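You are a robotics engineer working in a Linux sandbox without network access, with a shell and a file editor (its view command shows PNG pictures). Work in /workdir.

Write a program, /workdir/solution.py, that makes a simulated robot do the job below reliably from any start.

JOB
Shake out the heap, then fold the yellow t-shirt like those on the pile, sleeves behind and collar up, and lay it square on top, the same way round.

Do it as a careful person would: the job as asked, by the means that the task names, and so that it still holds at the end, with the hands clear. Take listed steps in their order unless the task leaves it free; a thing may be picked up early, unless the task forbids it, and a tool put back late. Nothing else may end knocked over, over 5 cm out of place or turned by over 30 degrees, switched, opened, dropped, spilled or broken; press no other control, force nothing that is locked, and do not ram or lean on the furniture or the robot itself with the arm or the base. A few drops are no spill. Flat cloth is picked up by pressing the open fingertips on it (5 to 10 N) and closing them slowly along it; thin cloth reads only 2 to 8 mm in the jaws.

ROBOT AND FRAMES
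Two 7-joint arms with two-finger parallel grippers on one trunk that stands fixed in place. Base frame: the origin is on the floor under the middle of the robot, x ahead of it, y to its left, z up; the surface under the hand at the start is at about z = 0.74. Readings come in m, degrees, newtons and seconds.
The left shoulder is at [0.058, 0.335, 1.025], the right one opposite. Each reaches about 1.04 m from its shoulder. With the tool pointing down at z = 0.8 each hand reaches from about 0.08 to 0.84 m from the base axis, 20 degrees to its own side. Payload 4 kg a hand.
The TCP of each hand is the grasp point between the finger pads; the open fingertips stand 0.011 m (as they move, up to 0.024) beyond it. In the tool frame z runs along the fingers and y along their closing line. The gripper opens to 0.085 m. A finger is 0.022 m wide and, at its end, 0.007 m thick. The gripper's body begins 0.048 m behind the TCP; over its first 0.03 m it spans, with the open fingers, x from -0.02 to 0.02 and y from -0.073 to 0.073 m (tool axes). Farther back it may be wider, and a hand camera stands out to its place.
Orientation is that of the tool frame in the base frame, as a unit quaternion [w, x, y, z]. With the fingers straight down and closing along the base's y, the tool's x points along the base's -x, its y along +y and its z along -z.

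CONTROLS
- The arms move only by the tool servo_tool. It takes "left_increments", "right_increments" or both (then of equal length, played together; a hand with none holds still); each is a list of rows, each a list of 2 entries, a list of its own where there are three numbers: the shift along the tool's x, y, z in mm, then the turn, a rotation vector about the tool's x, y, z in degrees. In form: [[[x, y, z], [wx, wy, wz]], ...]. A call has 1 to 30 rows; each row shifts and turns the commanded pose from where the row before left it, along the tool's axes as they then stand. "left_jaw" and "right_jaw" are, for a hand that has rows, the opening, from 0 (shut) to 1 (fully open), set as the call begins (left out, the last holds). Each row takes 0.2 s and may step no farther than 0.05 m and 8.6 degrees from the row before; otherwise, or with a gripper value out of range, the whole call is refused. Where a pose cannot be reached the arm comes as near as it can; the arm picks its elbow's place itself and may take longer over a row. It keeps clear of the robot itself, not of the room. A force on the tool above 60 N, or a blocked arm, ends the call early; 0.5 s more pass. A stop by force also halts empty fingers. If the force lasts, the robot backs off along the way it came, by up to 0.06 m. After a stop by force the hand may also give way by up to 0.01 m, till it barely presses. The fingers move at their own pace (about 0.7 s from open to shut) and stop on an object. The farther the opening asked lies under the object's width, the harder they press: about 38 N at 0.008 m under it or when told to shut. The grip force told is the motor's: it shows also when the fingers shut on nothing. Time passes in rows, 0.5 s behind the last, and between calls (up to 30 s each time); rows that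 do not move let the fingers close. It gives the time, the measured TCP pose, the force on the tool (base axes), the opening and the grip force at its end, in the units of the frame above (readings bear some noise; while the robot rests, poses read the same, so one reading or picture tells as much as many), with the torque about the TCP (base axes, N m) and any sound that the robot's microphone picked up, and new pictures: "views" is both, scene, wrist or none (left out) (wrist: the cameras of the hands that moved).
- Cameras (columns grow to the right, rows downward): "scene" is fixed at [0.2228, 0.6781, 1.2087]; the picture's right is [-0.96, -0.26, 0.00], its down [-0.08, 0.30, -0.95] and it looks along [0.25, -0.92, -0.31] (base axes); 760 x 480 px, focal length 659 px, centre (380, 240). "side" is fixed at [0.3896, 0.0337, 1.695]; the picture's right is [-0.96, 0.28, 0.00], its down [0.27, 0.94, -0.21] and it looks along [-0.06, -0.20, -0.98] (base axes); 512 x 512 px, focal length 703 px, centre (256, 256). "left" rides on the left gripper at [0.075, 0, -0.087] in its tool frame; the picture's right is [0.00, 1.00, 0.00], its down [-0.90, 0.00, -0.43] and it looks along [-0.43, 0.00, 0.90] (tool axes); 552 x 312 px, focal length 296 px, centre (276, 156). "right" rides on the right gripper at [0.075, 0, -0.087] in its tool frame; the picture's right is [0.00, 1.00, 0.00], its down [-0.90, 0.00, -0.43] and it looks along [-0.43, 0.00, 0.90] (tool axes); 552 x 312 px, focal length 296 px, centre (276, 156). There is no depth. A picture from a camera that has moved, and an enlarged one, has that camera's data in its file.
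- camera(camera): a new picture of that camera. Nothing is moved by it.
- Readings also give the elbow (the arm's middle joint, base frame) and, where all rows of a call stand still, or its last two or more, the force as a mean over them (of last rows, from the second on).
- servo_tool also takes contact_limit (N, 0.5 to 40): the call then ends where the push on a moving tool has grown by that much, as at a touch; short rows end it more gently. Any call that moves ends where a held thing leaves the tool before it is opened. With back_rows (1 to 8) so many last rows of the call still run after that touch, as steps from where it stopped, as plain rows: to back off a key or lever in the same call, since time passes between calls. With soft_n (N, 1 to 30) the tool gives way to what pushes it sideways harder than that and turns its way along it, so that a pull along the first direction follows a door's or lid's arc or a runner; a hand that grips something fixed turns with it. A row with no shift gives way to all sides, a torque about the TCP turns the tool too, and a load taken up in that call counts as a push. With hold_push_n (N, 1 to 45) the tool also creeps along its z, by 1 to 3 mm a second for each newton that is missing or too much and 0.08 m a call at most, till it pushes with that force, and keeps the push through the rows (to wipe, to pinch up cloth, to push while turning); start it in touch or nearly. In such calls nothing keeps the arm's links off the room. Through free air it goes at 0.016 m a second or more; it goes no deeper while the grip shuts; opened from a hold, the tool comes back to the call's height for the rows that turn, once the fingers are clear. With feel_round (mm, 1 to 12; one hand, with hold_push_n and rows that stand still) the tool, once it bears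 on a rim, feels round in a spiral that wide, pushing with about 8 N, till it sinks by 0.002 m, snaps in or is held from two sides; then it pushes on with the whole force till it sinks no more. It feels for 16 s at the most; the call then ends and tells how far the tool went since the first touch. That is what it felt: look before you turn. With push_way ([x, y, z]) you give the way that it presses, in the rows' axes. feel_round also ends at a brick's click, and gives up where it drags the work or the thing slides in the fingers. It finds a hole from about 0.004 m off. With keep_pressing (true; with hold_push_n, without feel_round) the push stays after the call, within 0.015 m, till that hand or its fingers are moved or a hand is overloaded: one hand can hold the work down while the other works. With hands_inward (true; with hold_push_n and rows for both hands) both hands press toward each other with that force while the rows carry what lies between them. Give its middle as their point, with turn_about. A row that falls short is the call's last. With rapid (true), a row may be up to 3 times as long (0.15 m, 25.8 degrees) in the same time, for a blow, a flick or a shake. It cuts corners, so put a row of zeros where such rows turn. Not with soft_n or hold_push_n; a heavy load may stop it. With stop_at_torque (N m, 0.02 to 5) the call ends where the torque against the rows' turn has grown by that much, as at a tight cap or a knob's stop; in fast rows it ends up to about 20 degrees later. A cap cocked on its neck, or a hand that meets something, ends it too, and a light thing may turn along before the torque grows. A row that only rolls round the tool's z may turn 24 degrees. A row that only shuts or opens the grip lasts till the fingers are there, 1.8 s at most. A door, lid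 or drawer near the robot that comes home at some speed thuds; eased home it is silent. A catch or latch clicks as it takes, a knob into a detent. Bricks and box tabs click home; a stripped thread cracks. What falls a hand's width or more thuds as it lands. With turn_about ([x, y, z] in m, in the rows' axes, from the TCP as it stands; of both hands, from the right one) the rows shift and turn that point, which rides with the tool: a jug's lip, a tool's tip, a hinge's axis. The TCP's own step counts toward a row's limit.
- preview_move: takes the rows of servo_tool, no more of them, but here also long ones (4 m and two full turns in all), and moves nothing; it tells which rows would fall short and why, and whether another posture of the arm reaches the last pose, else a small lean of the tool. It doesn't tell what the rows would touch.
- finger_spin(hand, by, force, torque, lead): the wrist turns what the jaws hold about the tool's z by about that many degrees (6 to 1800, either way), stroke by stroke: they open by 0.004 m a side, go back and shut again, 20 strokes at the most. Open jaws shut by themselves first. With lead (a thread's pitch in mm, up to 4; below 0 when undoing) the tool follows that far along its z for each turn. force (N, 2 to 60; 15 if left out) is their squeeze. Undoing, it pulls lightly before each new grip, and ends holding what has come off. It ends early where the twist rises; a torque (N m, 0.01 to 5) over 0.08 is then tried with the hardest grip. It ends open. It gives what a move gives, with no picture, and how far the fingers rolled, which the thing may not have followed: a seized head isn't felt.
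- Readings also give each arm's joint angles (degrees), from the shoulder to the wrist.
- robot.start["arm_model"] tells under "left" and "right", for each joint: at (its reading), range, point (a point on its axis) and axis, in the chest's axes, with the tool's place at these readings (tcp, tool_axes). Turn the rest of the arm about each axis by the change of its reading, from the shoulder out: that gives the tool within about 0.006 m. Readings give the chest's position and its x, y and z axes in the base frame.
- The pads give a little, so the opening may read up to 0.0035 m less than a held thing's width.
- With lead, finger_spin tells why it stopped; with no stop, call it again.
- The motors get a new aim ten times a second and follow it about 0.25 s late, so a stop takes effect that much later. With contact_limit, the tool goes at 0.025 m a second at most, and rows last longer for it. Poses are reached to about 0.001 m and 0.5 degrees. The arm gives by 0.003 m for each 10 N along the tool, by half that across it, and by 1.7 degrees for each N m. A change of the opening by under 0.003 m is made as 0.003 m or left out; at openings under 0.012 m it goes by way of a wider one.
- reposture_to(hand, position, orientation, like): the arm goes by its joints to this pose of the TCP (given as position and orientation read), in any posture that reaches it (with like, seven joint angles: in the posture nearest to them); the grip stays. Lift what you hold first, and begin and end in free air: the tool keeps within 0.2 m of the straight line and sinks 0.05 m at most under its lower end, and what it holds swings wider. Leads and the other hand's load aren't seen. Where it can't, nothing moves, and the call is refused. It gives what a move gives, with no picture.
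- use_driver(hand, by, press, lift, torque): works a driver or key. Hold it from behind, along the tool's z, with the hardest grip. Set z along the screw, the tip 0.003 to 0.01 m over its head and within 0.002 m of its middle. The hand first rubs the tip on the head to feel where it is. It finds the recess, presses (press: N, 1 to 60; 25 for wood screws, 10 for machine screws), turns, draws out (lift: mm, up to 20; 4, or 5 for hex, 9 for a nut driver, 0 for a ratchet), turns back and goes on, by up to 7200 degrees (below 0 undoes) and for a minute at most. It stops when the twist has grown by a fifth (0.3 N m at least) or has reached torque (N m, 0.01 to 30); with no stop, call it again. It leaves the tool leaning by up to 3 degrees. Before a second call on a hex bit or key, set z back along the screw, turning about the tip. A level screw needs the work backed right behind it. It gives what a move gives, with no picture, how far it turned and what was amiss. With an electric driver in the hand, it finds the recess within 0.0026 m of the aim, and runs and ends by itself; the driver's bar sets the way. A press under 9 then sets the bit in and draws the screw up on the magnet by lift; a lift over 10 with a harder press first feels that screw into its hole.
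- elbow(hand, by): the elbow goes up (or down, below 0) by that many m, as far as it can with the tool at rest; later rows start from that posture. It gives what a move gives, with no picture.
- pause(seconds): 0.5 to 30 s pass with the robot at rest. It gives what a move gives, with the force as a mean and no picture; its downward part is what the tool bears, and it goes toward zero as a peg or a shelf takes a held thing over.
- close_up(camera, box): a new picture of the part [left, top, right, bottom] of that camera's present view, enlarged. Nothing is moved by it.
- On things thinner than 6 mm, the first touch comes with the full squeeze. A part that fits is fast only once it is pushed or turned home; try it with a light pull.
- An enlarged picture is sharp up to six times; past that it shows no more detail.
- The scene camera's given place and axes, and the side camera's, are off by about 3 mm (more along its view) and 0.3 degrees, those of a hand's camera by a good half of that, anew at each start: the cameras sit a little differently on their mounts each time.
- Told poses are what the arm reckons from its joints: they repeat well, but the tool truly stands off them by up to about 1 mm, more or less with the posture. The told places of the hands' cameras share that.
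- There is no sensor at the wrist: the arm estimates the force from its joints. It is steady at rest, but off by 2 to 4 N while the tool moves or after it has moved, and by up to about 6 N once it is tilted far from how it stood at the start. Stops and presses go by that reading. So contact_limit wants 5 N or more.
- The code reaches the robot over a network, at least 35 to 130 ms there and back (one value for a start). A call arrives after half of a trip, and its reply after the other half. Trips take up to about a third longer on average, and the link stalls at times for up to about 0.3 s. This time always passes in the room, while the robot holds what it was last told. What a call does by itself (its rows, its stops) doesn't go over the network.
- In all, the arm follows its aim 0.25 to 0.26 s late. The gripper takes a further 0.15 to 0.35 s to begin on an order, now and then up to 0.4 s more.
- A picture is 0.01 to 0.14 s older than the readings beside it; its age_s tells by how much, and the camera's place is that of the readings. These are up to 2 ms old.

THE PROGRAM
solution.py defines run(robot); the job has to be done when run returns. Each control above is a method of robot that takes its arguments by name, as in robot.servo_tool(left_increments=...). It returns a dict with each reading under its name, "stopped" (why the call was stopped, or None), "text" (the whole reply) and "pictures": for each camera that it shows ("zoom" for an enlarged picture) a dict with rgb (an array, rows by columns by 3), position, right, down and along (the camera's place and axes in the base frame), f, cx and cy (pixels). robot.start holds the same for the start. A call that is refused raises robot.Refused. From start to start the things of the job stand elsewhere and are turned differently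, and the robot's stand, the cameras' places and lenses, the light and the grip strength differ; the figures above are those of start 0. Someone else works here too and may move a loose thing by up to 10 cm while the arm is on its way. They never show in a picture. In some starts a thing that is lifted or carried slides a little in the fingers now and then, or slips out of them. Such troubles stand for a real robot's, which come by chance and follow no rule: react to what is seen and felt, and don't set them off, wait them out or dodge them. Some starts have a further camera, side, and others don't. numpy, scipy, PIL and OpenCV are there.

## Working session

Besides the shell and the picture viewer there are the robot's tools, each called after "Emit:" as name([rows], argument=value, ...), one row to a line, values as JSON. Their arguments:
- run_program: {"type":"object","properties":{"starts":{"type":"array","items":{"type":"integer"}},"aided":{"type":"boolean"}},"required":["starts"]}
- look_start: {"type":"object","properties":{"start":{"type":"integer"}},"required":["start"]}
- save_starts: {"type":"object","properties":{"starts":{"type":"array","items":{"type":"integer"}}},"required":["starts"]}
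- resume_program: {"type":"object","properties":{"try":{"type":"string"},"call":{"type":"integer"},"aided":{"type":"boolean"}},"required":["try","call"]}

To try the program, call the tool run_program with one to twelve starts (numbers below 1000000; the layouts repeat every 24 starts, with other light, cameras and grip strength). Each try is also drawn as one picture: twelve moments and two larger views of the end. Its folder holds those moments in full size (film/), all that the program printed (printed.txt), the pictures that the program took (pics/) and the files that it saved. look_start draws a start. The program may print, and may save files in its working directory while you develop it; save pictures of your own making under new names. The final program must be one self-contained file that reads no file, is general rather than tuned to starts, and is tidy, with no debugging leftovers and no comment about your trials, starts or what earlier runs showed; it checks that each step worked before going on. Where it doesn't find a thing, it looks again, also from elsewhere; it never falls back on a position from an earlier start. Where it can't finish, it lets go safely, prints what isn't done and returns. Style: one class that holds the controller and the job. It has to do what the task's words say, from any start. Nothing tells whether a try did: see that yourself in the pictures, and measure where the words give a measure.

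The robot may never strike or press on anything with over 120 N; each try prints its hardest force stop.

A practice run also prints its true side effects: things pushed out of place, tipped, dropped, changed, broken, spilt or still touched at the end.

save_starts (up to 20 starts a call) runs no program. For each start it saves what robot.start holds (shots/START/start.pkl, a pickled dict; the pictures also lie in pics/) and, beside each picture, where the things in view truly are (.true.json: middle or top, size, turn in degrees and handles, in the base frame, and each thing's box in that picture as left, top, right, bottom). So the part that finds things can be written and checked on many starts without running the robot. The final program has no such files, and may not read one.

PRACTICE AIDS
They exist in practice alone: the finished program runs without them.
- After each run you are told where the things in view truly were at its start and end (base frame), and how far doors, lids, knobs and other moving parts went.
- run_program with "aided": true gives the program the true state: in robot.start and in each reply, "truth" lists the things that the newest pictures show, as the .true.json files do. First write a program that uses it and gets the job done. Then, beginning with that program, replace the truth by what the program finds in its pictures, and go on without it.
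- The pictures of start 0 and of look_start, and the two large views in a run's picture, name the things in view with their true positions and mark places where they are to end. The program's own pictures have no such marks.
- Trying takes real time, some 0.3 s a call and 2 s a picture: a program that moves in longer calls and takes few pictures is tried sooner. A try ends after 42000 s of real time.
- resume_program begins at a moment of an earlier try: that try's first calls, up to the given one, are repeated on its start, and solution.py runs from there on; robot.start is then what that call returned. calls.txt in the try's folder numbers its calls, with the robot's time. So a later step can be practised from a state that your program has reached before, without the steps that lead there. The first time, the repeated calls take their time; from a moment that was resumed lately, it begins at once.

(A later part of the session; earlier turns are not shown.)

```bash
cd /workdir; ls; wc -l src/*; cat src/a_head.py src/b_motion.py
```

```text
__pycache__
base.py
ds.py
ed.py
exp1.py
exp2.py
exp3.py
exp4.py
fl.py
g1.py
gen.py
hd.py
kin.py
m.py
mk.sh
mk_mock.py
mk_mock2.py
mk_run.sh
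mk_run2.sh
mm.py
mock.py
mont.py
off.py
ortho.py
pf.py
pics
pk.py
runs
shots
solution.py
src
src_v1
src_v2
src_v3
src_v4
src_v5
st.py
start0
stp.py
strip.py
sw.py
t1.py
t10.py
t11.py
t12.py
t13.py
t14.py
t15.py
t16.py
t2.py
t3.py
t4.py
t5.py
t6.py
t7.py
t8.py
t9.py
v
  211 src/a_head.py
  318 src/b_motion.py
  251 src/c_vision.py
  318 src/d_job.py
   13 src/x_exp.py
   10 src/y_final.py
    6 src/y_gen.py
    3 src/y_run.py
  115 src/z_dev.py
 1245 total
"""Shake out a heaped t-shirt, fold it like the ones on the pile and lay it on top."""
import contextlib
import itertools
from typing import NamedTuple

import cv2
import numpy as np
from scipy import ndimage, optimize
from scipy.spatial.transform import Rotation

LEFT, RIGHT = HANDS = ("left", "right")
OTHER = {LEFT: RIGHT, RIGHT: LEFT}
SIDE = {LEFT: 1.0, RIGHT: -1.0}
SHOULDER = {hand: np.array([0.058, 0.335 * SIDE[hand], 1.025]) for hand in HANDS}
UPPER_ARM, FOREARM, HAND_LENGTH = 0.421, 0.314, 0.334
ELBOW_UP = [0, 3, -8, 57, 0, 100, -8]
FINGERS_DOWN = Rotation.from_quat([0, 1, 0, 0])
HAND_BALLS = np.array([     # x, y, z in the tool's axes and radius of balls that enclose the hand and its camera
    [0, 0, 0.005, 0.018], [0, 0.03, -0.03, 0.025], [0, -0.03, -0.03, 0.025], [0, 0.038, -0.07, 0.028], [0, -0.038, -0.07, 0.028],
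    [0, 0, -0.11, 0.045], [0, 0, -0.16, 0.05], [0, 0, -0.21, 0.055], [0, 0, -0.26, 0.055], [0, 0, -0.31, 0.06],
    [0.075, 0.028, -0.1, 0.03], [0.075, -0.028, -0.1, 0.03]])

TABLE_Z = 0.74
TIP = 0.024                 # shut fingertips beyond the TCP
OPEN = 0.085
CELL = 0.002                # cell size of the maps seen from above
MAP = np.stack(np.meshgrid(np.arange(1.06, 0.12, -CELL), np.arange(1.0, -0.9, -CELL), indexing="ij"), -1)

FARTHEST = 0.965            # how far from its shoulder a hand still works on the table
EMPTY = 0.0005              # shut fingers that read less than this hold nothing
THIN = 0.0013               # ... and less than this, no more than an edge
PUSH = 7.0                  # force of the fingertips on the cloth in a pinch
SPREAD_BITE = 0.03          # opening of the fingers for a pinch: to shake the shirt out,
SIDE_BITE = 0.026           # ... to fold a side,
HALF_BITE = 0.03            # ... to fold it in half,
CREASE_BITE = 0.028         # ... to carry it by its crease
STACK_BITE = 0.04           # ... and to carry it by all layers of its shoulders
INSET = 0.008               # how far inside an edge the outer fingertip stands to pinch several layers
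HEM_ALLOWANCE = 0.004       # how far beyond the pile's edge a side is creased at the hem
ARMHOLE_ALLOWANCE = 0.012   # ... and at the armhole
SIDE_STROKE = 0.012         # how far the opened fingers stroke a folded side flat
HALF_STROKE = 0.05          # ... and the shoulders
SLEEVE_GRIP = 0.017         # how far beyond the body a sleeve is pinched at the most
UPPER_SHARE = 0.515         # the share of the shirt's length that shows on top when it is folded
DRAG = 0.015                # how far the folded shirt is drawn along as it is laid on the pile

HALF_LANDING = 0.014
BY_SHOULDERS = 1

SHIRT_WIDTH, SHIRT_LENGTH, SLEEVE_SPAN, COLLAR_WIDTH = 0.285, 0.385, 0.445, 0.09
ARMHOLE = 0.09              # from the collar's end of the shirt down to the middle of the armhole


class Setback(Exception):
    """A step did not come off; the shirt has to be looked at anew."""


class GiveUp(Exception):
    """The job cannot be finished."""


def unit(v):
    v = np.asarray(v, float)
    return v / (np.linalg.norm(v) + 1e-12)


def across(v):
    """The plane vector v turned a quarter turn to the left."""
    return np.array([-v[1], v[0]])


def distance(a, b):
    return float(np.linalg.norm(np.asarray(a) - b))


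def heading(v):
    return float(np.degrees(np.arctan2(v[1], v[0])))


def bearing(points):
    """How far the line between the two hands' points is turned from lying crosswise before the robot."""
    return heading(-across(points[LEFT] - points[RIGHT])) if len(points) == 2 else 0.0


def reach(hand, point):
    return distance(point, SHOULDER[hand][:2])


def effort(points):
    """How awkward it is for the hands to work at their points: far out, cramped or one behind the other."""
    reaches = np.array([reach(hand, point) for hand, point in points.items()])
    strain = (reaches / 0.8) ** 6 + (0.28 / reaches) ** 4 + 100 * np.maximum(reaches + 0.02 - FARTHEST, 0)
    return float(strain.sum() + (bearing(points) / 80) ** 2)


def direction(degrees):
    return np.array([np.cos(np.radians(degrees)), np.sin(np.radians(degrees))])


def above(xy, height):
    """The place so high over a point of the table."""
    return np.array([xy[0], xy[1], TABLE_Z + height])


def disc(radius):
    size = 2 * int(round(radius / CELL)) + 1
    return cv2.getStructuringElement(cv2.MORPH_ELLIPSE, (size, size))


def morph(mask, operation, radius):
    return cv2.morphologyEx(mask.astype(np.uint8), operation, disc(radius)) > 0


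def blobs(mask, least_area):
    """The connected parts of a map mask, largest first."""
    count, labels, stats, _ = cv2.connectedComponentsWithStats(mask.astype(np.uint8))
    order = sorted(range(1, count), key=lambda i: -stats[i, cv2.CC_STAT_AREA])
    return [labels == i for i in order if stats[i, cv2.CC_STAT_AREA] * CELL ** 2 >= least_area]


def area(mask):
    return float(mask.sum()) * CELL ** 2


def cell_of(xy):
    """Row and column of plane points in the maps."""
    return (MAP[0, 0] - np.asarray(xy)) / CELL


def outline(mask):
    contours, _ = cv2.findContours(mask.astype(np.uint8), cv2.RETR_EXTERNAL, cv2.CHAIN_APPROX_NONE)
    cells = max(contours, key=len)[:, 0]
    return MAP[cells[:, 1], cells[:, 0]]


def sample(values, places):
    """A map's values at plane points."""
    return ndimage.map_coordinates(values, np.moveaxis(cell_of(places), -1, 0), order=1, mode="nearest")


def tip(mask, way, depth=0.035):
    """The middle of the part of a mask that reaches farthest along a direction."""
    end = mask & (MAP @ way > (MAP[mask] @ way).max() - depth)
    return MAP[max(blobs(end, 0), key=lambda part: (MAP[part] @ way).max())].mean(0)


class Rectangle(NamedTuple):
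    """A shirt's place on the table; up points to its collar."""
    middle: np.ndarray
    up: np.ndarray
    length: float
    width: float

    def local(self, points):
        return (points - self.middle) @ self.up, (points - self.middle) @ across(self.up)

    def point(self, along, aside):
        return self.middle + self.up * along + across(self.up) * aside

    def points(self, pairs):
        return self.point(pairs[:, :1], pairs[:, 1:])

    def corners(self):
        return self.points(np.array([(1, 1), (1, -1), (-1, -1), (-1, 1)]) * (self.length / 2, self.width / 2))

    def outside(self, points):
        """How far points lie beyond the edges."""
        along, aside = self.local(points)
        return np.maximum(abs(along) - self.length / 2, abs(aside) - self.width / 2)


def end_of(mask, frame, aside):
    """How far along a frame a mask reaches under the whole width of a finger that stands so far aside."""
    along, offset = frame.local(MAP[mask])
    return min(along[abs(offset - aside - shift) < 0.003].max() for shift in (-0.008, 0, 0.008))


def fit_rectangle(mask, up):
    """The rectangle that the outline of a mask follows; up is roughly the way of its length."""
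    points, middle = outline(mask), MAP[mask].mean(0)
    for _ in range(4):
        along, aside = (points - middle) @ up, (points - middle) @ across(up)
        flanks = [(abs(along) < 0.32 * np.ptp(along)) & (aside * sign > 0) for sign in (1, -1)]
        ends = [(abs(aside) < 0.065) & (along * sign > 0.35 * np.ptp(along)) for sign in (1, -1)]
        if min(part.sum() for part in flanks + ends) < 3:
            raise Setback("the outline is no rectangle")
        slants = [np.polyfit(along[side], aside[side], 1)[0] for side in flanks]
        if np.ptp(along) < 0.3:
            slants.append(-np.polyfit(aside[ends[1]], along[ends[1]], 1)[0])
        left, right = np.median(aside[flanks[0]]), np.median(aside[flanks[1]])
        top, bottom = along[ends[0]].max(), np.percentile(along[ends[1]], 25)
        middle = middle + up * (top + bottom) / 2 + across(up) * (left + right) / 2
        up = unit(up + across(up) * np.mean(slants))
    return Rectangle(middle, up, top - bottom, left - right)


class Folder:
    """The controller of the two arms and the job that they do."""

    def __init__(self, robot):
        self.robot = robot
        self.reading = robot.start
        self.aim = {}
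        self.yaw = {hand: 180.0 * SIDE[hand] for hand in HANDS}
        self.holding = set()
        self.twist = {}
        self.chance = np.random.default_rng(0)
        self.spreads_left = 16
        self.near = self.far = self.left_end = self.right_end = self.on_table = None
        self.pile = self.pile_top = self.pile_print = self.work_y = self.flat_place = None
        self.take_measured_poses(HANDS)

    # ------------------------------------------------------------------ moving the arms

    def take_measured_poses(self, hands):
        for hand in hands:
            w, x, y, z = self.reading[hand + "_orientation"]
            self.aim[hand] = (np.array(self.reading[hand + "_position"]), Rotation.from_quat([x, y, z, w]))

    def tips(self, hand):
        """Where the shut fingertips are aimed."""
        position, rotation = self.aim[hand]
        return position + rotation.apply([0, 0, TIP])

    @staticmethod
    def attitude(hand, place, yaw, tilt=(0, 0)):
        """Fingers down, turned by yaw; their tips lean by the plane vector tilt (degrees), and out or in as far as reach needs."""
        offset = np.asarray(place) - SHOULDER[hand]
        outward, leans = unit(offset[:2]), np.radians(np.arange(-200, 400) * 0.2)
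        tilts = np.radians(tilt) + leans[:, None] * outward
        angles = np.linalg.norm(tilts, axis=1)
        wrists = offset - HAND_LENGTH * np.c_[tilts * np.sinc(angles / np.pi)[:, None], -np.cos(angles)]
        span = np.linalg.norm(wrists, axis=1)
        bend = np.arccos(np.clip((span ** 2 + FOREARM ** 2 - UPPER_ARM ** 2) / (2 * span * FOREARM), -1, 1))
        kink = np.arctan2(wrists[:, 2], wrists[:, :2] @ outward) - bend + np.pi / 2 - tilts @ outward
        strain = np.maximum(span - 0.715, 0) + np.maximum(0.27 - span, 0) + 0.1 * np.maximum(kink - np.radians(106), 0)
        x, y = tilts[np.argmin(strain + 1e-4 * abs(leans))]
        return Rotation.from_rotvec([y, -x, 0]) * Rotation.from_euler("z", yaw, degrees=True) * FINGERS_DOWN

    @staticmethod
    def clearance(poses):
        """The gap between the two arms with their hands at these TCP poses."""
        balls = []
        for hand, (position, rotation) in poses.items():
            wrist = position + rotation.apply([0, 0, TIP - HAND_LENGTH])
            line, span = unit(wrist - SHOULDER[hand]), distance(wrist, SHOULDER[hand])
            ahead = min((UPPER_ARM ** 2 - FOREARM ** 2 + span ** 2) / (2 * span), UPPER_ARM)
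            elbow = SHOULDER[hand] + line * ahead + unit([0, 0, 1] - line * line[2]) * np.sqrt(UPPER_ARM ** 2 - ahead ** 2)
            middles = np.r_[position + rotation.apply(HAND_BALLS[:, :3]), np.linspace(wrist, elbow, 6), np.linspace(elbow, SHOULDER[hand], 6)]
            balls.append((middles, np.r_[HAND_BALLS[:, 3], np.full(12, 0.06)]))
        (first, first_radii), (second, second_radii) = balls
        return float((np.linalg.norm(first[:, None] - second, axis=-1) - first_radii[:, None] - second_radii).min())

    def leeway(self, position, rotation):
        """The gap from the body of a hand at this TCP pose to the wall behind the table, and to the pile unless it works there."""
        middles, radii = position + rotation.apply(HAND_BALLS[1:, :3]), HAND_BALLS[1:, 3]
        gaps = self.far - middles[:, 0]
        if self.pile.outside((position + rotation.apply([0, 0, TIP]))[:2]) > 0.042:
            gaps = np.minimum(gaps, np.maximum(middles[:, 2] - self.pile_top, self.pile.outside(middles[:, :2])))
        return float((gaps - radii).min())

    def send(self, poses, jaws=None, **options):
        """Play one TCP pose a row for each hand. Returns whether all rows were run."""
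        count = len(next(iter(poses.values())))
        for first in range(0, count, 30):
            arguments = dict(options)
            for hand, sequence in poses.items():
                rows = []
                for position, rotation in sequence[first:first + 30]:
                    last_position, last_rotation = self.aim[hand]
                    back = last_rotation.inv()
                    rows.append([(1000 * back.apply(position - last_position)).tolist(),
                                 (back * rotation).as_rotvec(degrees=True).tolist()])
                    self.aim[hand] = (position, rotation)
                arguments[hand + "_increments"] = rows
                if jaws and hand in jaws:
                    arguments[hand + "_jaw"] = float(jaws[hand] / OPEN)
            self.reading = self.robot.servo_tool(**arguments)
            astray = max(distance(self.reading[hand + "_position"], self.aim[hand][0]) for hand in poses)
            fell_short = any("out of reach" in key for key in self.reading)
            if self.reading["stopped"] or fell_short or astray > 0.02 or "hold_push_n" in options:
                self.take_measured_poses(poses)
            if self.reading["stopped"] or astray > 0.02:
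                return False
        return True

    def stand(self, hands, rows, jaws=None, **options):
        return self.send({hand: [self.aim[hand]] * rows for hand in hands}, jaws, **options)

    def travel(self, routes, step=0.04, jaws=None, **options):
        """Move the fingertips together through their stations, each (place, yaw or None[, tilt])."""
        rapid = step > 0.045
        most_turn, most_shift = (np.radians(16.0), 0.145) if rapid else (np.radians(8.5), 0.049)
        poses, yaws = {hand: [self.aim[hand]] for hand in routes}, dict(self.yaw)
        for stations in zip(*routes.values()):
            legs = {}
            for hand, (place, yaw, *tilt) in zip(routes, stations):
                position, rotation = poses[hand][-1]
                start = position + rotation.apply([0, 0, TIP])
                yaw = yaws[hand] if yaw is None else yaw
                deviation = (rotation * self.attitude(hand, start, yaws[hand]).inv()).as_rotvec()
                legs[hand] = (start, np.asarray(place, float), yaws[hand], yaw, np.array(tilt[0] if tilt else (0, 0)), deviation)
                yaws[hand] = yaw
            count = max(1, *(int(np.ceil(distance(leg[0], leg[1]) / step - 1e-6)) for leg in legs.values()))
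            while True:
                rows = {hand: [self.pose_on_leg(hand, leg, (i + 1) / count) for i in range(count)] for hand, leg in legs.items()}
                pairs = [pair for hand in routes for pair in zip(poses[hand][-1:] + rows[hand], rows[hand])]
                if all((a[1].inv() * b[1]).magnitude() <= most_turn and distance(a[0], b[0]) <= most_shift for a, b in pairs):
                    break
                count += 1
                if count > 90:
                    raise Setback("a hand cannot be led that way")
            for hand in routes:
                poses[hand] += rows[hand]
        least = min(self.clearance(self.aim) - 0.002, 0.0)
        if any(self.clearance({**self.aim, **dict(zip(poses, row))}) < least for row in zip(*poses.values())):
            raise Setback("the arms would meet")
        self.yaw = yaws
        if rapid:
            options["rapid"] = True
        return self.send({hand: sequence[1:] for hand, sequence in poses.items()}, jaws, **options)

    def pose_on_leg(self, hand, leg, share):
        start, end, first_yaw, last_yaw, tilt, deviation = leg
        place = start + (end - start) * share
        rotation = self.attitude(hand, place, first_yaw + (last_yaw - first_yaw) * share, tilt * share)
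        rotation = Rotation.from_rotvec(deviation * (1 - share)) * rotation
        return place - rotation.apply([0, 0, TIP]), rotation

    def withdraw(self, shift=0.0):
        """Raise the empty hands high over the table, elbows up and wrists in the middle of their range."""
        for hand in HANDS:
            position, rotation = self.aim[hand]
            if position[2] < TABLE_Z + 0.15:
                self.send({hand: [(position + [0, 0, rise], rotation) for rise in (0.04, 0.08, 0.12)]}, {hand: OPEN})
        for hand in sorted(HANDS, key=lambda hand: -SIDE[hand] * self.aim[hand][0][1]):
            place = np.array([0.434, 0.28 * SIDE[hand] + shift, 1.31])
            if distance(self.tips(hand), place) < 0.005:
                continue
            self.yaw[hand] = 180.0 * SIDE[hand]
            rotation = self.attitude(hand, place, self.yaw[hand], (35, 0))
            x, y, z, w = rotation.as_quat()
            self.reading = self.robot.reposture_to(hand=hand, position=(place - rotation.apply([0, 0, TIP])).tolist(),
                                                   orientation=[w, x, y, z], like=ELBOW_UP)
            self.take_measured_poses([hand])

    def approach(self, routes, jaws):
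        """Move the empty hands quickly along their routes; if an arm is in the way, once more from high over the table."""
        for _ in range(2):
            with contextlib.suppress(Setback):
                if self.travel(routes, 0.1, jaws):
                    return
            self.withdraw()
        raise Setback("a hand does not get to its place")

    def raise_elbows(self):
        """Bring an elbow that has sagged toward the other arm back up over its own."""
        for hand in HANDS:
            position, rotation = self.aim[hand]
            wrist = position + rotation.apply([0, 0, TIP - HAND_LENGTH])
            outward = SIDE[hand] * across(unit((wrist - SHOULDER[hand])[:2]))
            if (self.reading[hand + "_elbow"] - SHOULDER[hand])[:2] @ outward < -0.07:
                with contextlib.suppress(self.robot.Refused):
                    self.reading = self.robot.elbow(hand=hand, by=0.1)

    @staticmethod
    def park_pose(hand, y):
        """Where a hand waits while the other works about this far to the side."""
        return np.array([0.36, SIDE[hand] * np.clip(0.5 + SIDE[hand] * y, 0.33, 0.75), 1.06]), 160.0 * SIDE[hand]

    # ------------------------------------------------------------------ handling cloth

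    def is_empty(self, hand):
        return self.reading[hand + "_width"] < EMPTY

    def check_hold(self):
        if any(self.is_empty(hand) for hand in self.holding):
            raise Setback("the cloth is not in the fingers")

    def stations(self, points, height, twist, tilts=None):
        """A station for each hand over its point. A pair turns with the line between its points and splays when close."""
        result = {}
        for hand, point in points.items():
            yaw, tilt = bearing(points) + twist[hand], np.array((tilts or {}).get(hand, (0, 0)), float)
            if len(points) == 2:
                inward, free = points[OTHER[hand]] - point, direction(yaw)
                splay = np.clip((0.23 - np.linalg.norm(inward)) * 160, 0, 16) * (unit(inward) @ free)
                tilt += free * np.sign(splay) * max(abs(splay) - max(np.sign(splay) * tilt @ free, 0), 0)
            result[hand] = (above(point, height[hand] if isinstance(height, dict) else height), yaw, tilt)
        return result

    def lead(self, course, step=0.04):
        """Move the hands through a course of (points, height[, tilts])."""
        stations = [self.stations(points, height, self.twist, *tilts) for points, height, *tilts in course]
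        arrived = self.travel({hand: [each[hand] for each in stations] for hand in stations[0]}, step)
        self.check_hold()
        if not arrived:
            raise Setback("a move was cut short")

    @staticmethod
    def level_stance(hand, point, closing):
        """A closing direction near the given one, and a tilt, that reach a point with both fingertips level."""
        changes, leans = (grid.ravel() for grid in np.meshgrid(np.arange(-90, 91, 10), np.arange(-60, 61, 3), indexing="ij"))
        free = direction(heading(closing) + changes + 90)
        fingers = np.c_[(free * np.sin(np.radians(leans))).T, -np.cos(np.radians(leans))]
        span = np.linalg.norm(above(point, 0) - SHOULDER[hand] - HAND_LENGTH * fingers, axis=1)
        costs = np.where((span > 0.27) & (span < 0.713), abs(changes) + abs(leans) + leans ** 2 / 60, np.inf)
        best = np.argmin(costs)
        if np.isinf(costs[best]):
            raise Setback("the cloth is out of reach")
        return heading(closing) + changes[best], free[:, best] * leans[best]

    def plan_grips(self, points, closing, goals):
        """Twists and tilts for a pinch that leave the wrists room to go on to the goals, and the arms room beside each other."""
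        choices, tilts = {}, {}
        for hand, point in points.items():
            line, tilts[hand] = self.level_stance(hand, point, closing)

            def strain(twist):
                return max(abs(twist + bearing(at) - 178 * SIDE[hand] - heading(at[hand] - SHOULDER[hand][:2])) for at in (points, goals))

            twists = sorted((line - 90 - bearing(points) + 180 * k for k in range(-4, 5)), key=strain)
            if strain(twists[0]) > 160 or reach(hand, goals[hand]) > FARTHEST:
                raise Setback("a hand cannot get from the cloth to its goal")
            choices[hand] = twists[:2 if strain(twists[1]) < 160 else 1]

        def poses(at, height, twist, tilt):
            turns = {hand: (place, self.attitude(hand, place, *rest)) for hand, (place, *rest) in self.stations(at, height, twist, tilt).items()}
            return {hand: (place - turn.apply([0, 0, TIP]), turn) for hand, (place, turn) in turns.items()}

        def gap(twist):
            moments = poses(points, 0.0, twist, tilts), poses(points, 0.15, twist, tilts), poses(goals, 0.05, twist, None)
            gaps = [self.leeway(*pose) + 0.004 for moment in moments for pose in moment.values()]
            gaps += [self.clearance(moment) for moment in moments if len(moment) == 2]
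            return min(gaps + [0.03])

        twist = max((dict(zip(choices, pair)) for pair in itertools.product(*choices.values())), key=gap)
        if gap(twist) < 0.006:
            raise Setback("the arms have no room")
        return twist, tilts

    def share_out(self, points, closing, goals):
        """Which hand takes which of one or two points to its goal, as (points, goals) by hand; None if the arms cannot."""
        options = [(dict(zip(hands, points)), dict(zip(hands, goals))) for hands in itertools.permutations(HANDS, len(points))]
        for option in sorted(options, key=lambda option: sum(map(effort, option))):
            if max(abs(bearing(at)) for at in option) < 110:
                with contextlib.suppress(Setback):
                    self.plan_grips(option[0], closing, option[1])
                    return option
        return None

    def nudge(self, shifts, jaws=None):
        """Shift the fingertips by one offset a row from where they are, turning the hands only as far as reach needs."""
        poses = {}
        for hand, rows in shifts.items():
            start, rotation = self.tips(hand), self.aim[hand][1]
            fingers = rotation.apply([0, 0, 1])
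            tilt = unit(fingers[:2]) * np.degrees(np.arccos(min(-fingers[2], 1)))
            relative = self.attitude(hand, start, 0, tilt).inv() * rotation
            turns = [self.attitude(hand, start + shift, 0, tilt) * relative for shift in rows]
            poses[hand] = [(start + shift - turn.apply([0, 0, TIP]), turn) for shift, turn in zip(rows, turns)]
        self.send(poses, jaws)

    def pinch(self, points, closing, goals, bite, inside, height=0.004):
        """Press each hand's open fingertips on the cloth at its point and shut them along a plane vector.

        A hand that stays empty tries again a little nearer to the point inside. Returns the points that are held.
        """
        self.twist, tilts = self.plan_grips(points, closing, goals)
        routes = {hand: [station] for hand, station in self.stations(points, height + 0.1, self.twist, tilts).items()}
        for hand in set(HANDS) - set(points):
            routes[hand] = [self.park_pose(hand, points[OTHER[hand]][1])]
        self.approach(routes, dict.fromkeys(points, bite))
        if len(points) == 2:
            self.raise_elbows()
        self.lead([(points, height + rise, tilts) for rise in (0.03, 0.01, 0.0)])
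        points, empty = dict(points), list(points)
        for attempt in range(3):
            if attempt:
                steps = {hand: 0.011 * unit(inside - points[hand]) for hand in empty}
                points.update({hand: points[hand] + step for hand, step in steps.items()})
                self.nudge({hand: [np.r_[step * share, rise] for share, rise in ((0, 0.02), (0, 0.03), (1, 0.03), (1, 0.02), (1, 0.01), (1, 0.004))]
                            for hand, step in steps.items()}, dict.fromkeys(empty, bite))
            self.stand(empty, 3, hold_push_n=PUSH)
            self.stand(empty, 2, dict.fromkeys(empty, 0.0), hold_push_n=PUSH)
            empty = [hand for hand in empty if self.reading[hand + "_width"] < THIN]
            if not empty:
                break
        self.holding = set(points)
        self.check_hold()
        return points

    def let_go(self, stroke=(0, 0), opening=0.018):
        """Open the fingers, stroke the pinched bit flat along a plane vector and rise."""
        hands = sorted(self.holding)
        self.holding = set()
        if hands:
            self.stand(hands, 2, dict.fromkeys(hands, opening))
            shifts = list(np.linspace(np.zeros(3), np.r_[stroke, 0], 2 + int(np.linalg.norm(stroke) / 0.008))[1:])
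            self.nudge(dict.fromkeys(hands, shifts + [np.r_[stroke, rise] for rise in (0.02, 0.055, 0.09)]))

    def put_down(self):
        """Lay whatever is still in the fingers on the free part of the table, let go and withdraw."""
        hands = [hand for hand in sorted(self.holding) if not self.is_empty(hand)]
        places = {hand: self.tips(hand) for hand in hands}
        if hands and max(place[2] for place in places.values()) > TABLE_Z + 0.04:
            shift = np.array([self.near + 0.22, self.work_y]) - np.mean(list(places.values()), axis=0)[:2]
            with contextlib.suppress(Setback):
                for hand in self.holding.difference(hands):
                    self.travel({hand: [(self.tips(hand) + [0, 0, 0.08], None), self.park_pose(hand, self.work_y)]}, 0.1, {hand: OPEN})
            with contextlib.suppress(Setback):
                self.travel({hand: [(np.r_[place[:2], max(place[2], TABLE_Z + 0.45)], None), (above(place[:2] + shift + [0.08, 0], 0.45), None),
                                    (above(place[:2] + shift - [0.08, 0], 0.03), None)] for hand, place in places.items()})
        self.let_go(opening=0.04)
        self.withdraw()

    def shake(self, depth=0.11, times=2):
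        strokes = {hand: [(self.aim[hand][0] - [0, 0, depth], self.aim[hand][1]), self.aim[hand]] * times
                   for hand in sorted(self.holding)}
        self.send(strokes, rapid=True)
        self.check_hold()

    def stretch(self, most, slack=0.012):
        """Draw the two hands apart until the cloth between them is taut. Returns the span to hold it with."""
        left, right = self.tips(LEFT), self.tips(RIGHT)
        way = unit(left - right) * max(most - distance(left, right), 0.004) / 2
        taut = not self.travel({LEFT: [(left + way, None)], RIGHT: [(right - way, None)]}, 0.005, contact_limit=5.0)
        self.check_hold()
        return distance(self.tips(LEFT), self.tips(RIGHT)) - slack * taut
```

```bash
cd /workdir; cat src/c_vision.py
```

```text
    # ------------------------------------------------------------------ seeing

    @staticmethod
    def from_above(picture, z):
        """A hand camera's picture as a map of the plane at height z, and where that map is valid."""
        offset = np.dstack([MAP, np.full(MAP.shape[:2], z)]) - picture["position"]
        depth = np.maximum(offset @ picture["along"], 1e-3)
        u, v = offset @ picture["right"] / depth, offset @ picture["down"] / depth
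        column, row = picture["cx"] + picture["f"] * u - 0.5, picture["cy"] + picture["f"] * v - 0.5
        rows, columns = picture["rgb"].shape[:2]
        seen = (column >= 0) & (column <= columns - 1) & (row >= 0) & (row <= rows - 1)
        seen &= ~((v > 0.135) & (abs(u) > 0.32) & (abs(u) < 0.48 + 1.45 * (v - 0.135)))
        pixels_per_cell = CELL * picture["f"] / (picture["position"][2] - z)
        smooth = cv2.GaussianBlur(picture["rgb"], (0, 0), 0.35 * pixels_per_cell)
        return cv2.remap(smooth, column.astype(np.float32), row.astype(np.float32), cv2.INTER_LINEAR), seen

    def classify(self, picture, z=TABLE_Z + 0.004):
        """Maps of the wood, the yellow cloth and the blue and white of the print."""
        image, seen = self.from_above(picture, z)
        log = np.log(cv2.GaussianBlur(image.astype(np.float32), (0, 0), 0.6) + 2)
        warm, yellowness, light = log[..., 0] - log[..., 1], log[..., 1] - log[..., 2], log[..., 1]
        cloth = seen & (yellowness > 0.6) & (light > np.log(30))
        if area(cloth) < 0.002:
            raise Setback("no cloth in view")
        around = seen & morph(cloth, cv2.MORPH_DILATE, 0.08) & ~morph(cloth, cv2.MORPH_DILATE, 0.02) & (yellowness > 0.08)
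        if area(around) < 0.002:
            raise Setback("no table in view")
        wood_warm, wood_yellowness, wood_light = (np.median(channel[around]) for channel in (warm, yellowness, light))
        warm, yellowness, light = warm - wood_warm, yellowness - wood_yellowness, light - wood_light
        maps = {
            "yellow": (yellowness > 0.55 * np.median(yellowness[cloth])) & (light > -1.3),
            "blue": (warm < -0.3) & (yellowness < 0),
            "white": (light > 0.42) & (warm < -0.04) & (yellowness < 0.2),
            "wood": (abs(warm) < 0.085) & (yellowness > -0.12) & (yellowness < 0.25),
        }
        return {"seen": seen, "image": image, "light": light, **{name: mask & seen for name, mask in maps.items()}}

    def picture_from(self, hand, station):
        """A picture by one hand's camera, with the other hand out of the way."""
        self.approach({hand: [station], OTHER[hand]: [self.park_pose(OTHER[hand], station[0][1])]}, dict.fromkeys(HANDS, OPEN))
        self.stand([hand], 1, views="wrist")
        return self.reading["pictures"][hand]

    def enlarge(self, hand, picture, points, z):
        """A close-up of the part of a picture in which these points of the plane at height z lie."""
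        offset = np.c_[points, np.full(len(points), z)] - picture["position"]
        pixels = picture["f"] * np.c_[offset @ picture["right"], offset @ picture["down"]] / (offset @ picture["along"])[:, None]
        pixels += [picture["cx"], picture["cy"]]
        full = np.array(picture["rgb"].shape[1::-1])
        size = full * np.clip(((np.ptp(pixels, axis=0) + 16) / full).max(), 0.3, 1)
        corner = np.clip((pixels.min(0) + pixels.max(0) - size) / 2, 0, full - size)
        box = [int(value) for value in (*corner, *(corner + size))]
        return self.robot.close_up(camera=hand, box=box)["pictures"]["zoom"]

    def survey(self):
        """Find the table and the pile, and choose the places for shaking out and folding."""
        for shift in (0.0, -0.15, 0.15):
            self.withdraw(shift)
            self.stand(HANDS, 1, dict.fromkeys(HANDS, OPEN), views="wrist")
            pictures = [self.reading["pictures"][hand] for hand in HANDS]
            with contextlib.suppress(Setback):
                self.find_table([self.classify(picture) for picture in pictures])
                self.find_pile(pictures)
                self.choose_places()
                return
        raise GiveUp("the table with the pile of folded shirts is not to be seen")

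    def find_table(self, views):
        x, y = MAP[..., 0], MAP[..., 1]
        seen = views[0]["seen"] | views[1]["seen"]
        yellow = views[0]["yellow"] | views[1]["yellow"]
        top = views[0]["wood"] | views[1]["wood"] | yellow
        known = seen & (top | ~morph(yellow, cv2.MORPH_DILATE, 0.06))
        row, column = np.median(np.argwhere(morph(yellow, cv2.MORPH_OPEN, 0.01)), axis=0).astype(int)

        def extent(window, axis, middle):
            share = (top & window).sum(axis) / np.maximum((known & window).sum(axis), 1)
            gaps = np.flatnonzero(ndimage.median_filter(share, 5) < 0.5)
            return gaps[gaps < middle].max(initial=0), gaps[gaps > middle].min(initial=len(share) - 1)

        self.far, self.near = x[extent(abs(y - y[row, column]) < 0.4, 1, row), 0]
        self.left_end, self.right_end = y[0, extent((x > self.near + 0.02) & (x < self.near + 0.28), 0, column)]
        self.on_table = (x > self.near) & (x < self.far) & (y > self.right_end) & (y < self.left_end)

    def find_sun(self, pictures, z):
        """The round white spot of the print on the pile, as a point of the plane at height z."""
        best, best_score = None, 0.15
        for view in (self.classify(picture, z) for picture in pictures):
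            board = ~view["wood"] & ~view["yellow"] & ~view["white"] & view["seen"] & (view["light"] < 0.1)
            for spot in blobs(morph(view["white"] & self.on_table, cv2.MORPH_OPEN, 0.008), 0.0008):
                middle = MAP[spot].mean(0)
                around = np.linalg.norm(MAP - middle, axis=-1)
                radius = np.sqrt(area(spot) / np.pi)
                roundness = spot[around < radius].mean()
                cloth = (view["yellow"] | view["blue"])[(around > radius + 0.008) & (around < 0.06)].mean()
                score = roundness ** 4 * cloth ** 2 * min(4 * board[(around > 0.1) & (around < 0.14)].mean(), 1)
                if score > best_score:
                    best, best_score = middle, score
        if best is None:
            raise Setback("no print shows on the pile")
        return best

    def find_print(self, picture, z):
        """The print on top of the pile: its sun, the way from the waves up to the sun, and the waves' area."""
        sun = self.find_sun([picture], z)
        view = self.classify(picture, z)
        waves = morph(view["blue"], cv2.MORPH_OPEN, 0.008) & (np.linalg.norm(MAP - sun, axis=-1) < 0.058)
        if area(waves) < 0.0005:
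            raise Setback("no print shows on the pile")
        return sun, unit(sun - MAP[waves].mean(0)), area(waves)

    def picture_over(self, point, hand=None):
        """A picture straight down on a point."""
        hand = hand or (LEFT if point[1] > 0.1 else RIGHT)
        return self.picture_from(hand, (np.array([point[0] - 0.04, point[1], 1.15]), 180.0 * SIDE[hand], (22, 0)))

    def find_pile(self, overviews):
        """Find the pile in pictures of the whole table, and its height from two nearer ones."""
        z = TABLE_Z + 0.04
        rough = self.find_sun(overviews, z)
        hand = LEFT if rough[1] > 0.1 else RIGHT
        aside = np.array([0, 0.16 if rough[1] < SHOULDER[hand][1] else -0.16])
        pictures = [self.picture_over(point, hand) for point in (rough + aside, rough)]
        suns = [self.find_sun([picture], z) for picture in pictures]
        slopes = [(sun - picture["position"][:2]) / (z - picture["position"][2]) for sun, picture in zip(suns, pictures)]
        parallax = slopes[0] - slopes[1]
        self.pile_top = z + (suns[1] - suns[0]) @ parallax / (parallax @ parallax)
        self.measure_pile(pictures[1])

    def measure_pile(self, picture):
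        """The pile's place, turn and size, from the outlines of its shirts and of the board under them."""
        self.pile_print = sun, up, _ = self.find_print(picture, self.pile_top)
        view = self.classify(picture, TABLE_Z + 0.008)
        raised = ~view["wood"] & view["seen"] & self.on_table & (np.linalg.norm(MAP - sun - 0.03 * up, axis=-1) < 0.19)
        raised = morph(ndimage.binary_fill_holes(morph(raised, cv2.MORPH_OPEN, 0.002)), cv2.MORPH_OPEN, 0.006)
        parts = blobs(raised & (abs((MAP - sun) @ across(up)) < 0.13), 0.02)
        if not parts:
            raise Setback("the pile has no clear outline")
        board = fit_rectangle(parts[0], up)
        shirts = morph(self.classify(picture, self.pile_top - 0.012)["yellow"], cv2.MORPH_OPEN, 0.004) & (board.outside(MAP) < 0)
        along, aside = board.local(MAP[shirts])
        middle = board.point((along.max() + along.min()) / 2, (aside.max() + aside.min()) / 2)
        if distance(middle, board.middle) > 0.02:
            raise Setback("the pile has no clear outline")
        self.pile = Rectangle((middle + board.middle) / 2, board.up, np.ptp(along) + CELL, np.ptp(aside) + CELL)

    def look_at_pile(self):
        """Measure the pile anew, from straight above if it has been moved."""
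        for _ in range(3):
            before = self.pile.middle
            self.measure_pile(self.picture_over(before))
            if distance(self.pile.middle, before) < 0.04:
                return

    def look(self):
        """See the shirt from above, first in the whole table and then enlarged."""
        for y in (self.work_y, self.left_end - 0.25, self.right_end + 0.25):
            hand = LEFT if y > 0 else RIGHT
            place = np.array([max(self.near + 0.075, 0.32), np.clip(y, SHOULDER[hand][1] - 0.22, SHOULDER[hand][1] + 0.22), 1.32])
            with contextlib.suppress(Setback):
                picture = self.picture_from(hand, (place, 180.0 * SIDE[hand], (30, 0)))
                whole = self.find_shirt(picture)
                return self.find_shirt(self.enlarge(hand, picture, outline(whole["shirt"]), TABLE_Z))
        raise Setback("the shirt is not to be seen on the table")

    def find_shirt(self, picture):
        view = self.classify(picture)
        camera = picture["position"]
        shift = (self.pile.middle - camera[:2]) * (self.pile_top - TABLE_Z) / (camera[2] - self.pile_top)
        pile = (self.pile.outside(MAP) < 0.02) | (self.pile.outside(MAP - shift) < 0.012)
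        room = morph(self.on_table, cv2.MORPH_DILATE, 0.02) & ~pile
        yellow = morph(view["yellow"] & room, cv2.MORPH_OPEN, 0.002)
        inner = morph(self.on_table, cv2.MORPH_ERODE, 0.006) & ~morph(pile, cv2.MORPH_DILATE, 0.016)
        printed = morph((view["blue"] | view["white"]) & inner, cv2.MORPH_OPEN, 0.004) & morph(yellow, cv2.MORPH_CLOSE, 0.07)
        parts = blobs(ndimage.binary_fill_holes(morph(yellow | printed, cv2.MORPH_CLOSE, 0.004)), 0.008)
        if not parts:
            raise Setback("the shirt is not in view")
        return {**view, "shirt": parts[0], "blue": view["blue"] & parts[0], "white": view["white"] & parts[0]}

    def find_hem(self, view):
        """The shirt as a rectangle from its hem up, if a straight edge between two square corners shows; of several, the stitched one."""
        rim, cloth = outline(view["shirt"]), MAP[view["shirt"]]
        best, best_seam = None, -np.inf
        for up in map(direction, np.arange(0, 360, 3)):
            depth, aside = rim @ up - (rim @ up).min(), rim @ across(up)
            bands = [cloth[abs(cloth @ up - (rim @ up).min() - at) < CELL] @ across(up) for at in (0.04, 0.06, 0.08, 0.1)]
            if not all(len(band) and abs(np.ptp(band) - SHIRT_WIDTH) < 0.025 for band in bands):
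                continue
            lefts, rights = np.array([(band.max(), band.min()) for band in bands]).T
            left, right = np.median(lefts), np.median(rights)
            edge = (aside < left - 0.03) & (aside > right + 0.03) & (depth < 0.1)
            if max(np.ptp(lefts), np.ptp(rights)) > 0.015 or edge.sum() * CELL < 0.55 * SHIRT_WIDTH or depth[edge].max() > 0.03:
                continue
            if abs(depth[edge] - np.polyval(np.polyfit(aside[edge], depth[edge], 2), aside[edge])).max() > 0.007:
                continue
            up = unit(up - across(up) * np.polyfit(aside[edge], depth[edge], 1)[0])
            seam = self.seam_depth(view, rim[edge], up)
            if seam > best_seam:
                band = cloth[abs(cloth @ up - np.median(rim[edge] @ up) - 0.06) < 0.02] @ across(up)
                start = up * np.median(rim[edge] @ up) + across(up) * band.mean()
                length = ((rim - start) @ up).max()
                best, best_seam = Rectangle(start + up * length / 2, up, length, left - right), seam
        return best

    @staticmethod
    def find_collar(view, shirt):
        """The two tips of the collar on a shirt that lies spread out."""
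        rim = outline(view["shirt"])
        along, aside = shirt.local(rim)
        return np.array([rim[np.argmax(along - (abs(side * aside - 0.055) > 0.04))] for side in (1, -1)])

    @staticmethod
    def seam_depth(view, edge, inward):
        """How much darker than its surroundings a line of stitches along an edge is."""
        places = edge[:, None] + np.arange(0.004, 0.031, 0.001)[:, None] * inward
        profile = np.median(sample(view["light"], places), axis=0)
        return float((np.minimum(profile[:-8], profile[8:]) - profile[4:-4]).max())

    @staticmethod
    def find_corners(shirt):
        """The jutting corners of the outline, each as (point, outward direction, sharpness)."""
        rim = ndimage.gaussian_filter1d(outline(shirt), 1.0, axis=0, mode="wrap")
        before, after = (np.roll(rim, shift, axis=0) - rim for shift in (11, -11))
        outward = -(before + after) / 2
        height = np.linalg.norm(outward, axis=1)
        filled = sample(ndimage.uniform_filter(shirt.astype(float), 17), rim)
        sharpness = height * (filled < 0.45)
        peaks = (sharpness == ndimage.maximum_filter1d(sharpness, 21, mode="wrap")) & (sharpness > 0.008)
        return [(rim[i], unit(outward[i]), sharpness[i]) for i in np.flatnonzero(peaks)]

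    @staticmethod
    def follow(frame, before, after, kept):
        """Where a frame on the shirt has gone, judged by the part of its old outline that was left alone."""
        gap = (ndimage.distance_transform_edt(~after) - ndimage.distance_transform_edt(after) + 1) * CELL
        rim = outline(before)
        along, aside = frame.local(rim[kept(*frame.local(rim))])

        def moved(change):
            return frame._replace(middle=frame.middle + change[:2], up=direction(heading(frame.up) + 300 * change[2]))

        def misfit(change):
            return np.r_[sample(gap, moved(change).point(along[:, None], aside[:, None])), change]

        def slopes(change):
            return np.array([misfit(change + step) - misfit(change - step) for step in 0.001 * np.eye(3)]).T / 0.002

        fit = optimize.least_squares(misfit, np.zeros(3), slopes, loss="soft_l1", f_scale=0.002, x_scale=0.01)
        if np.median(abs(fit.fun)) > 0.005:
            raise Setback("the shirt has lost its shape")
        return moved(fit.x)
```

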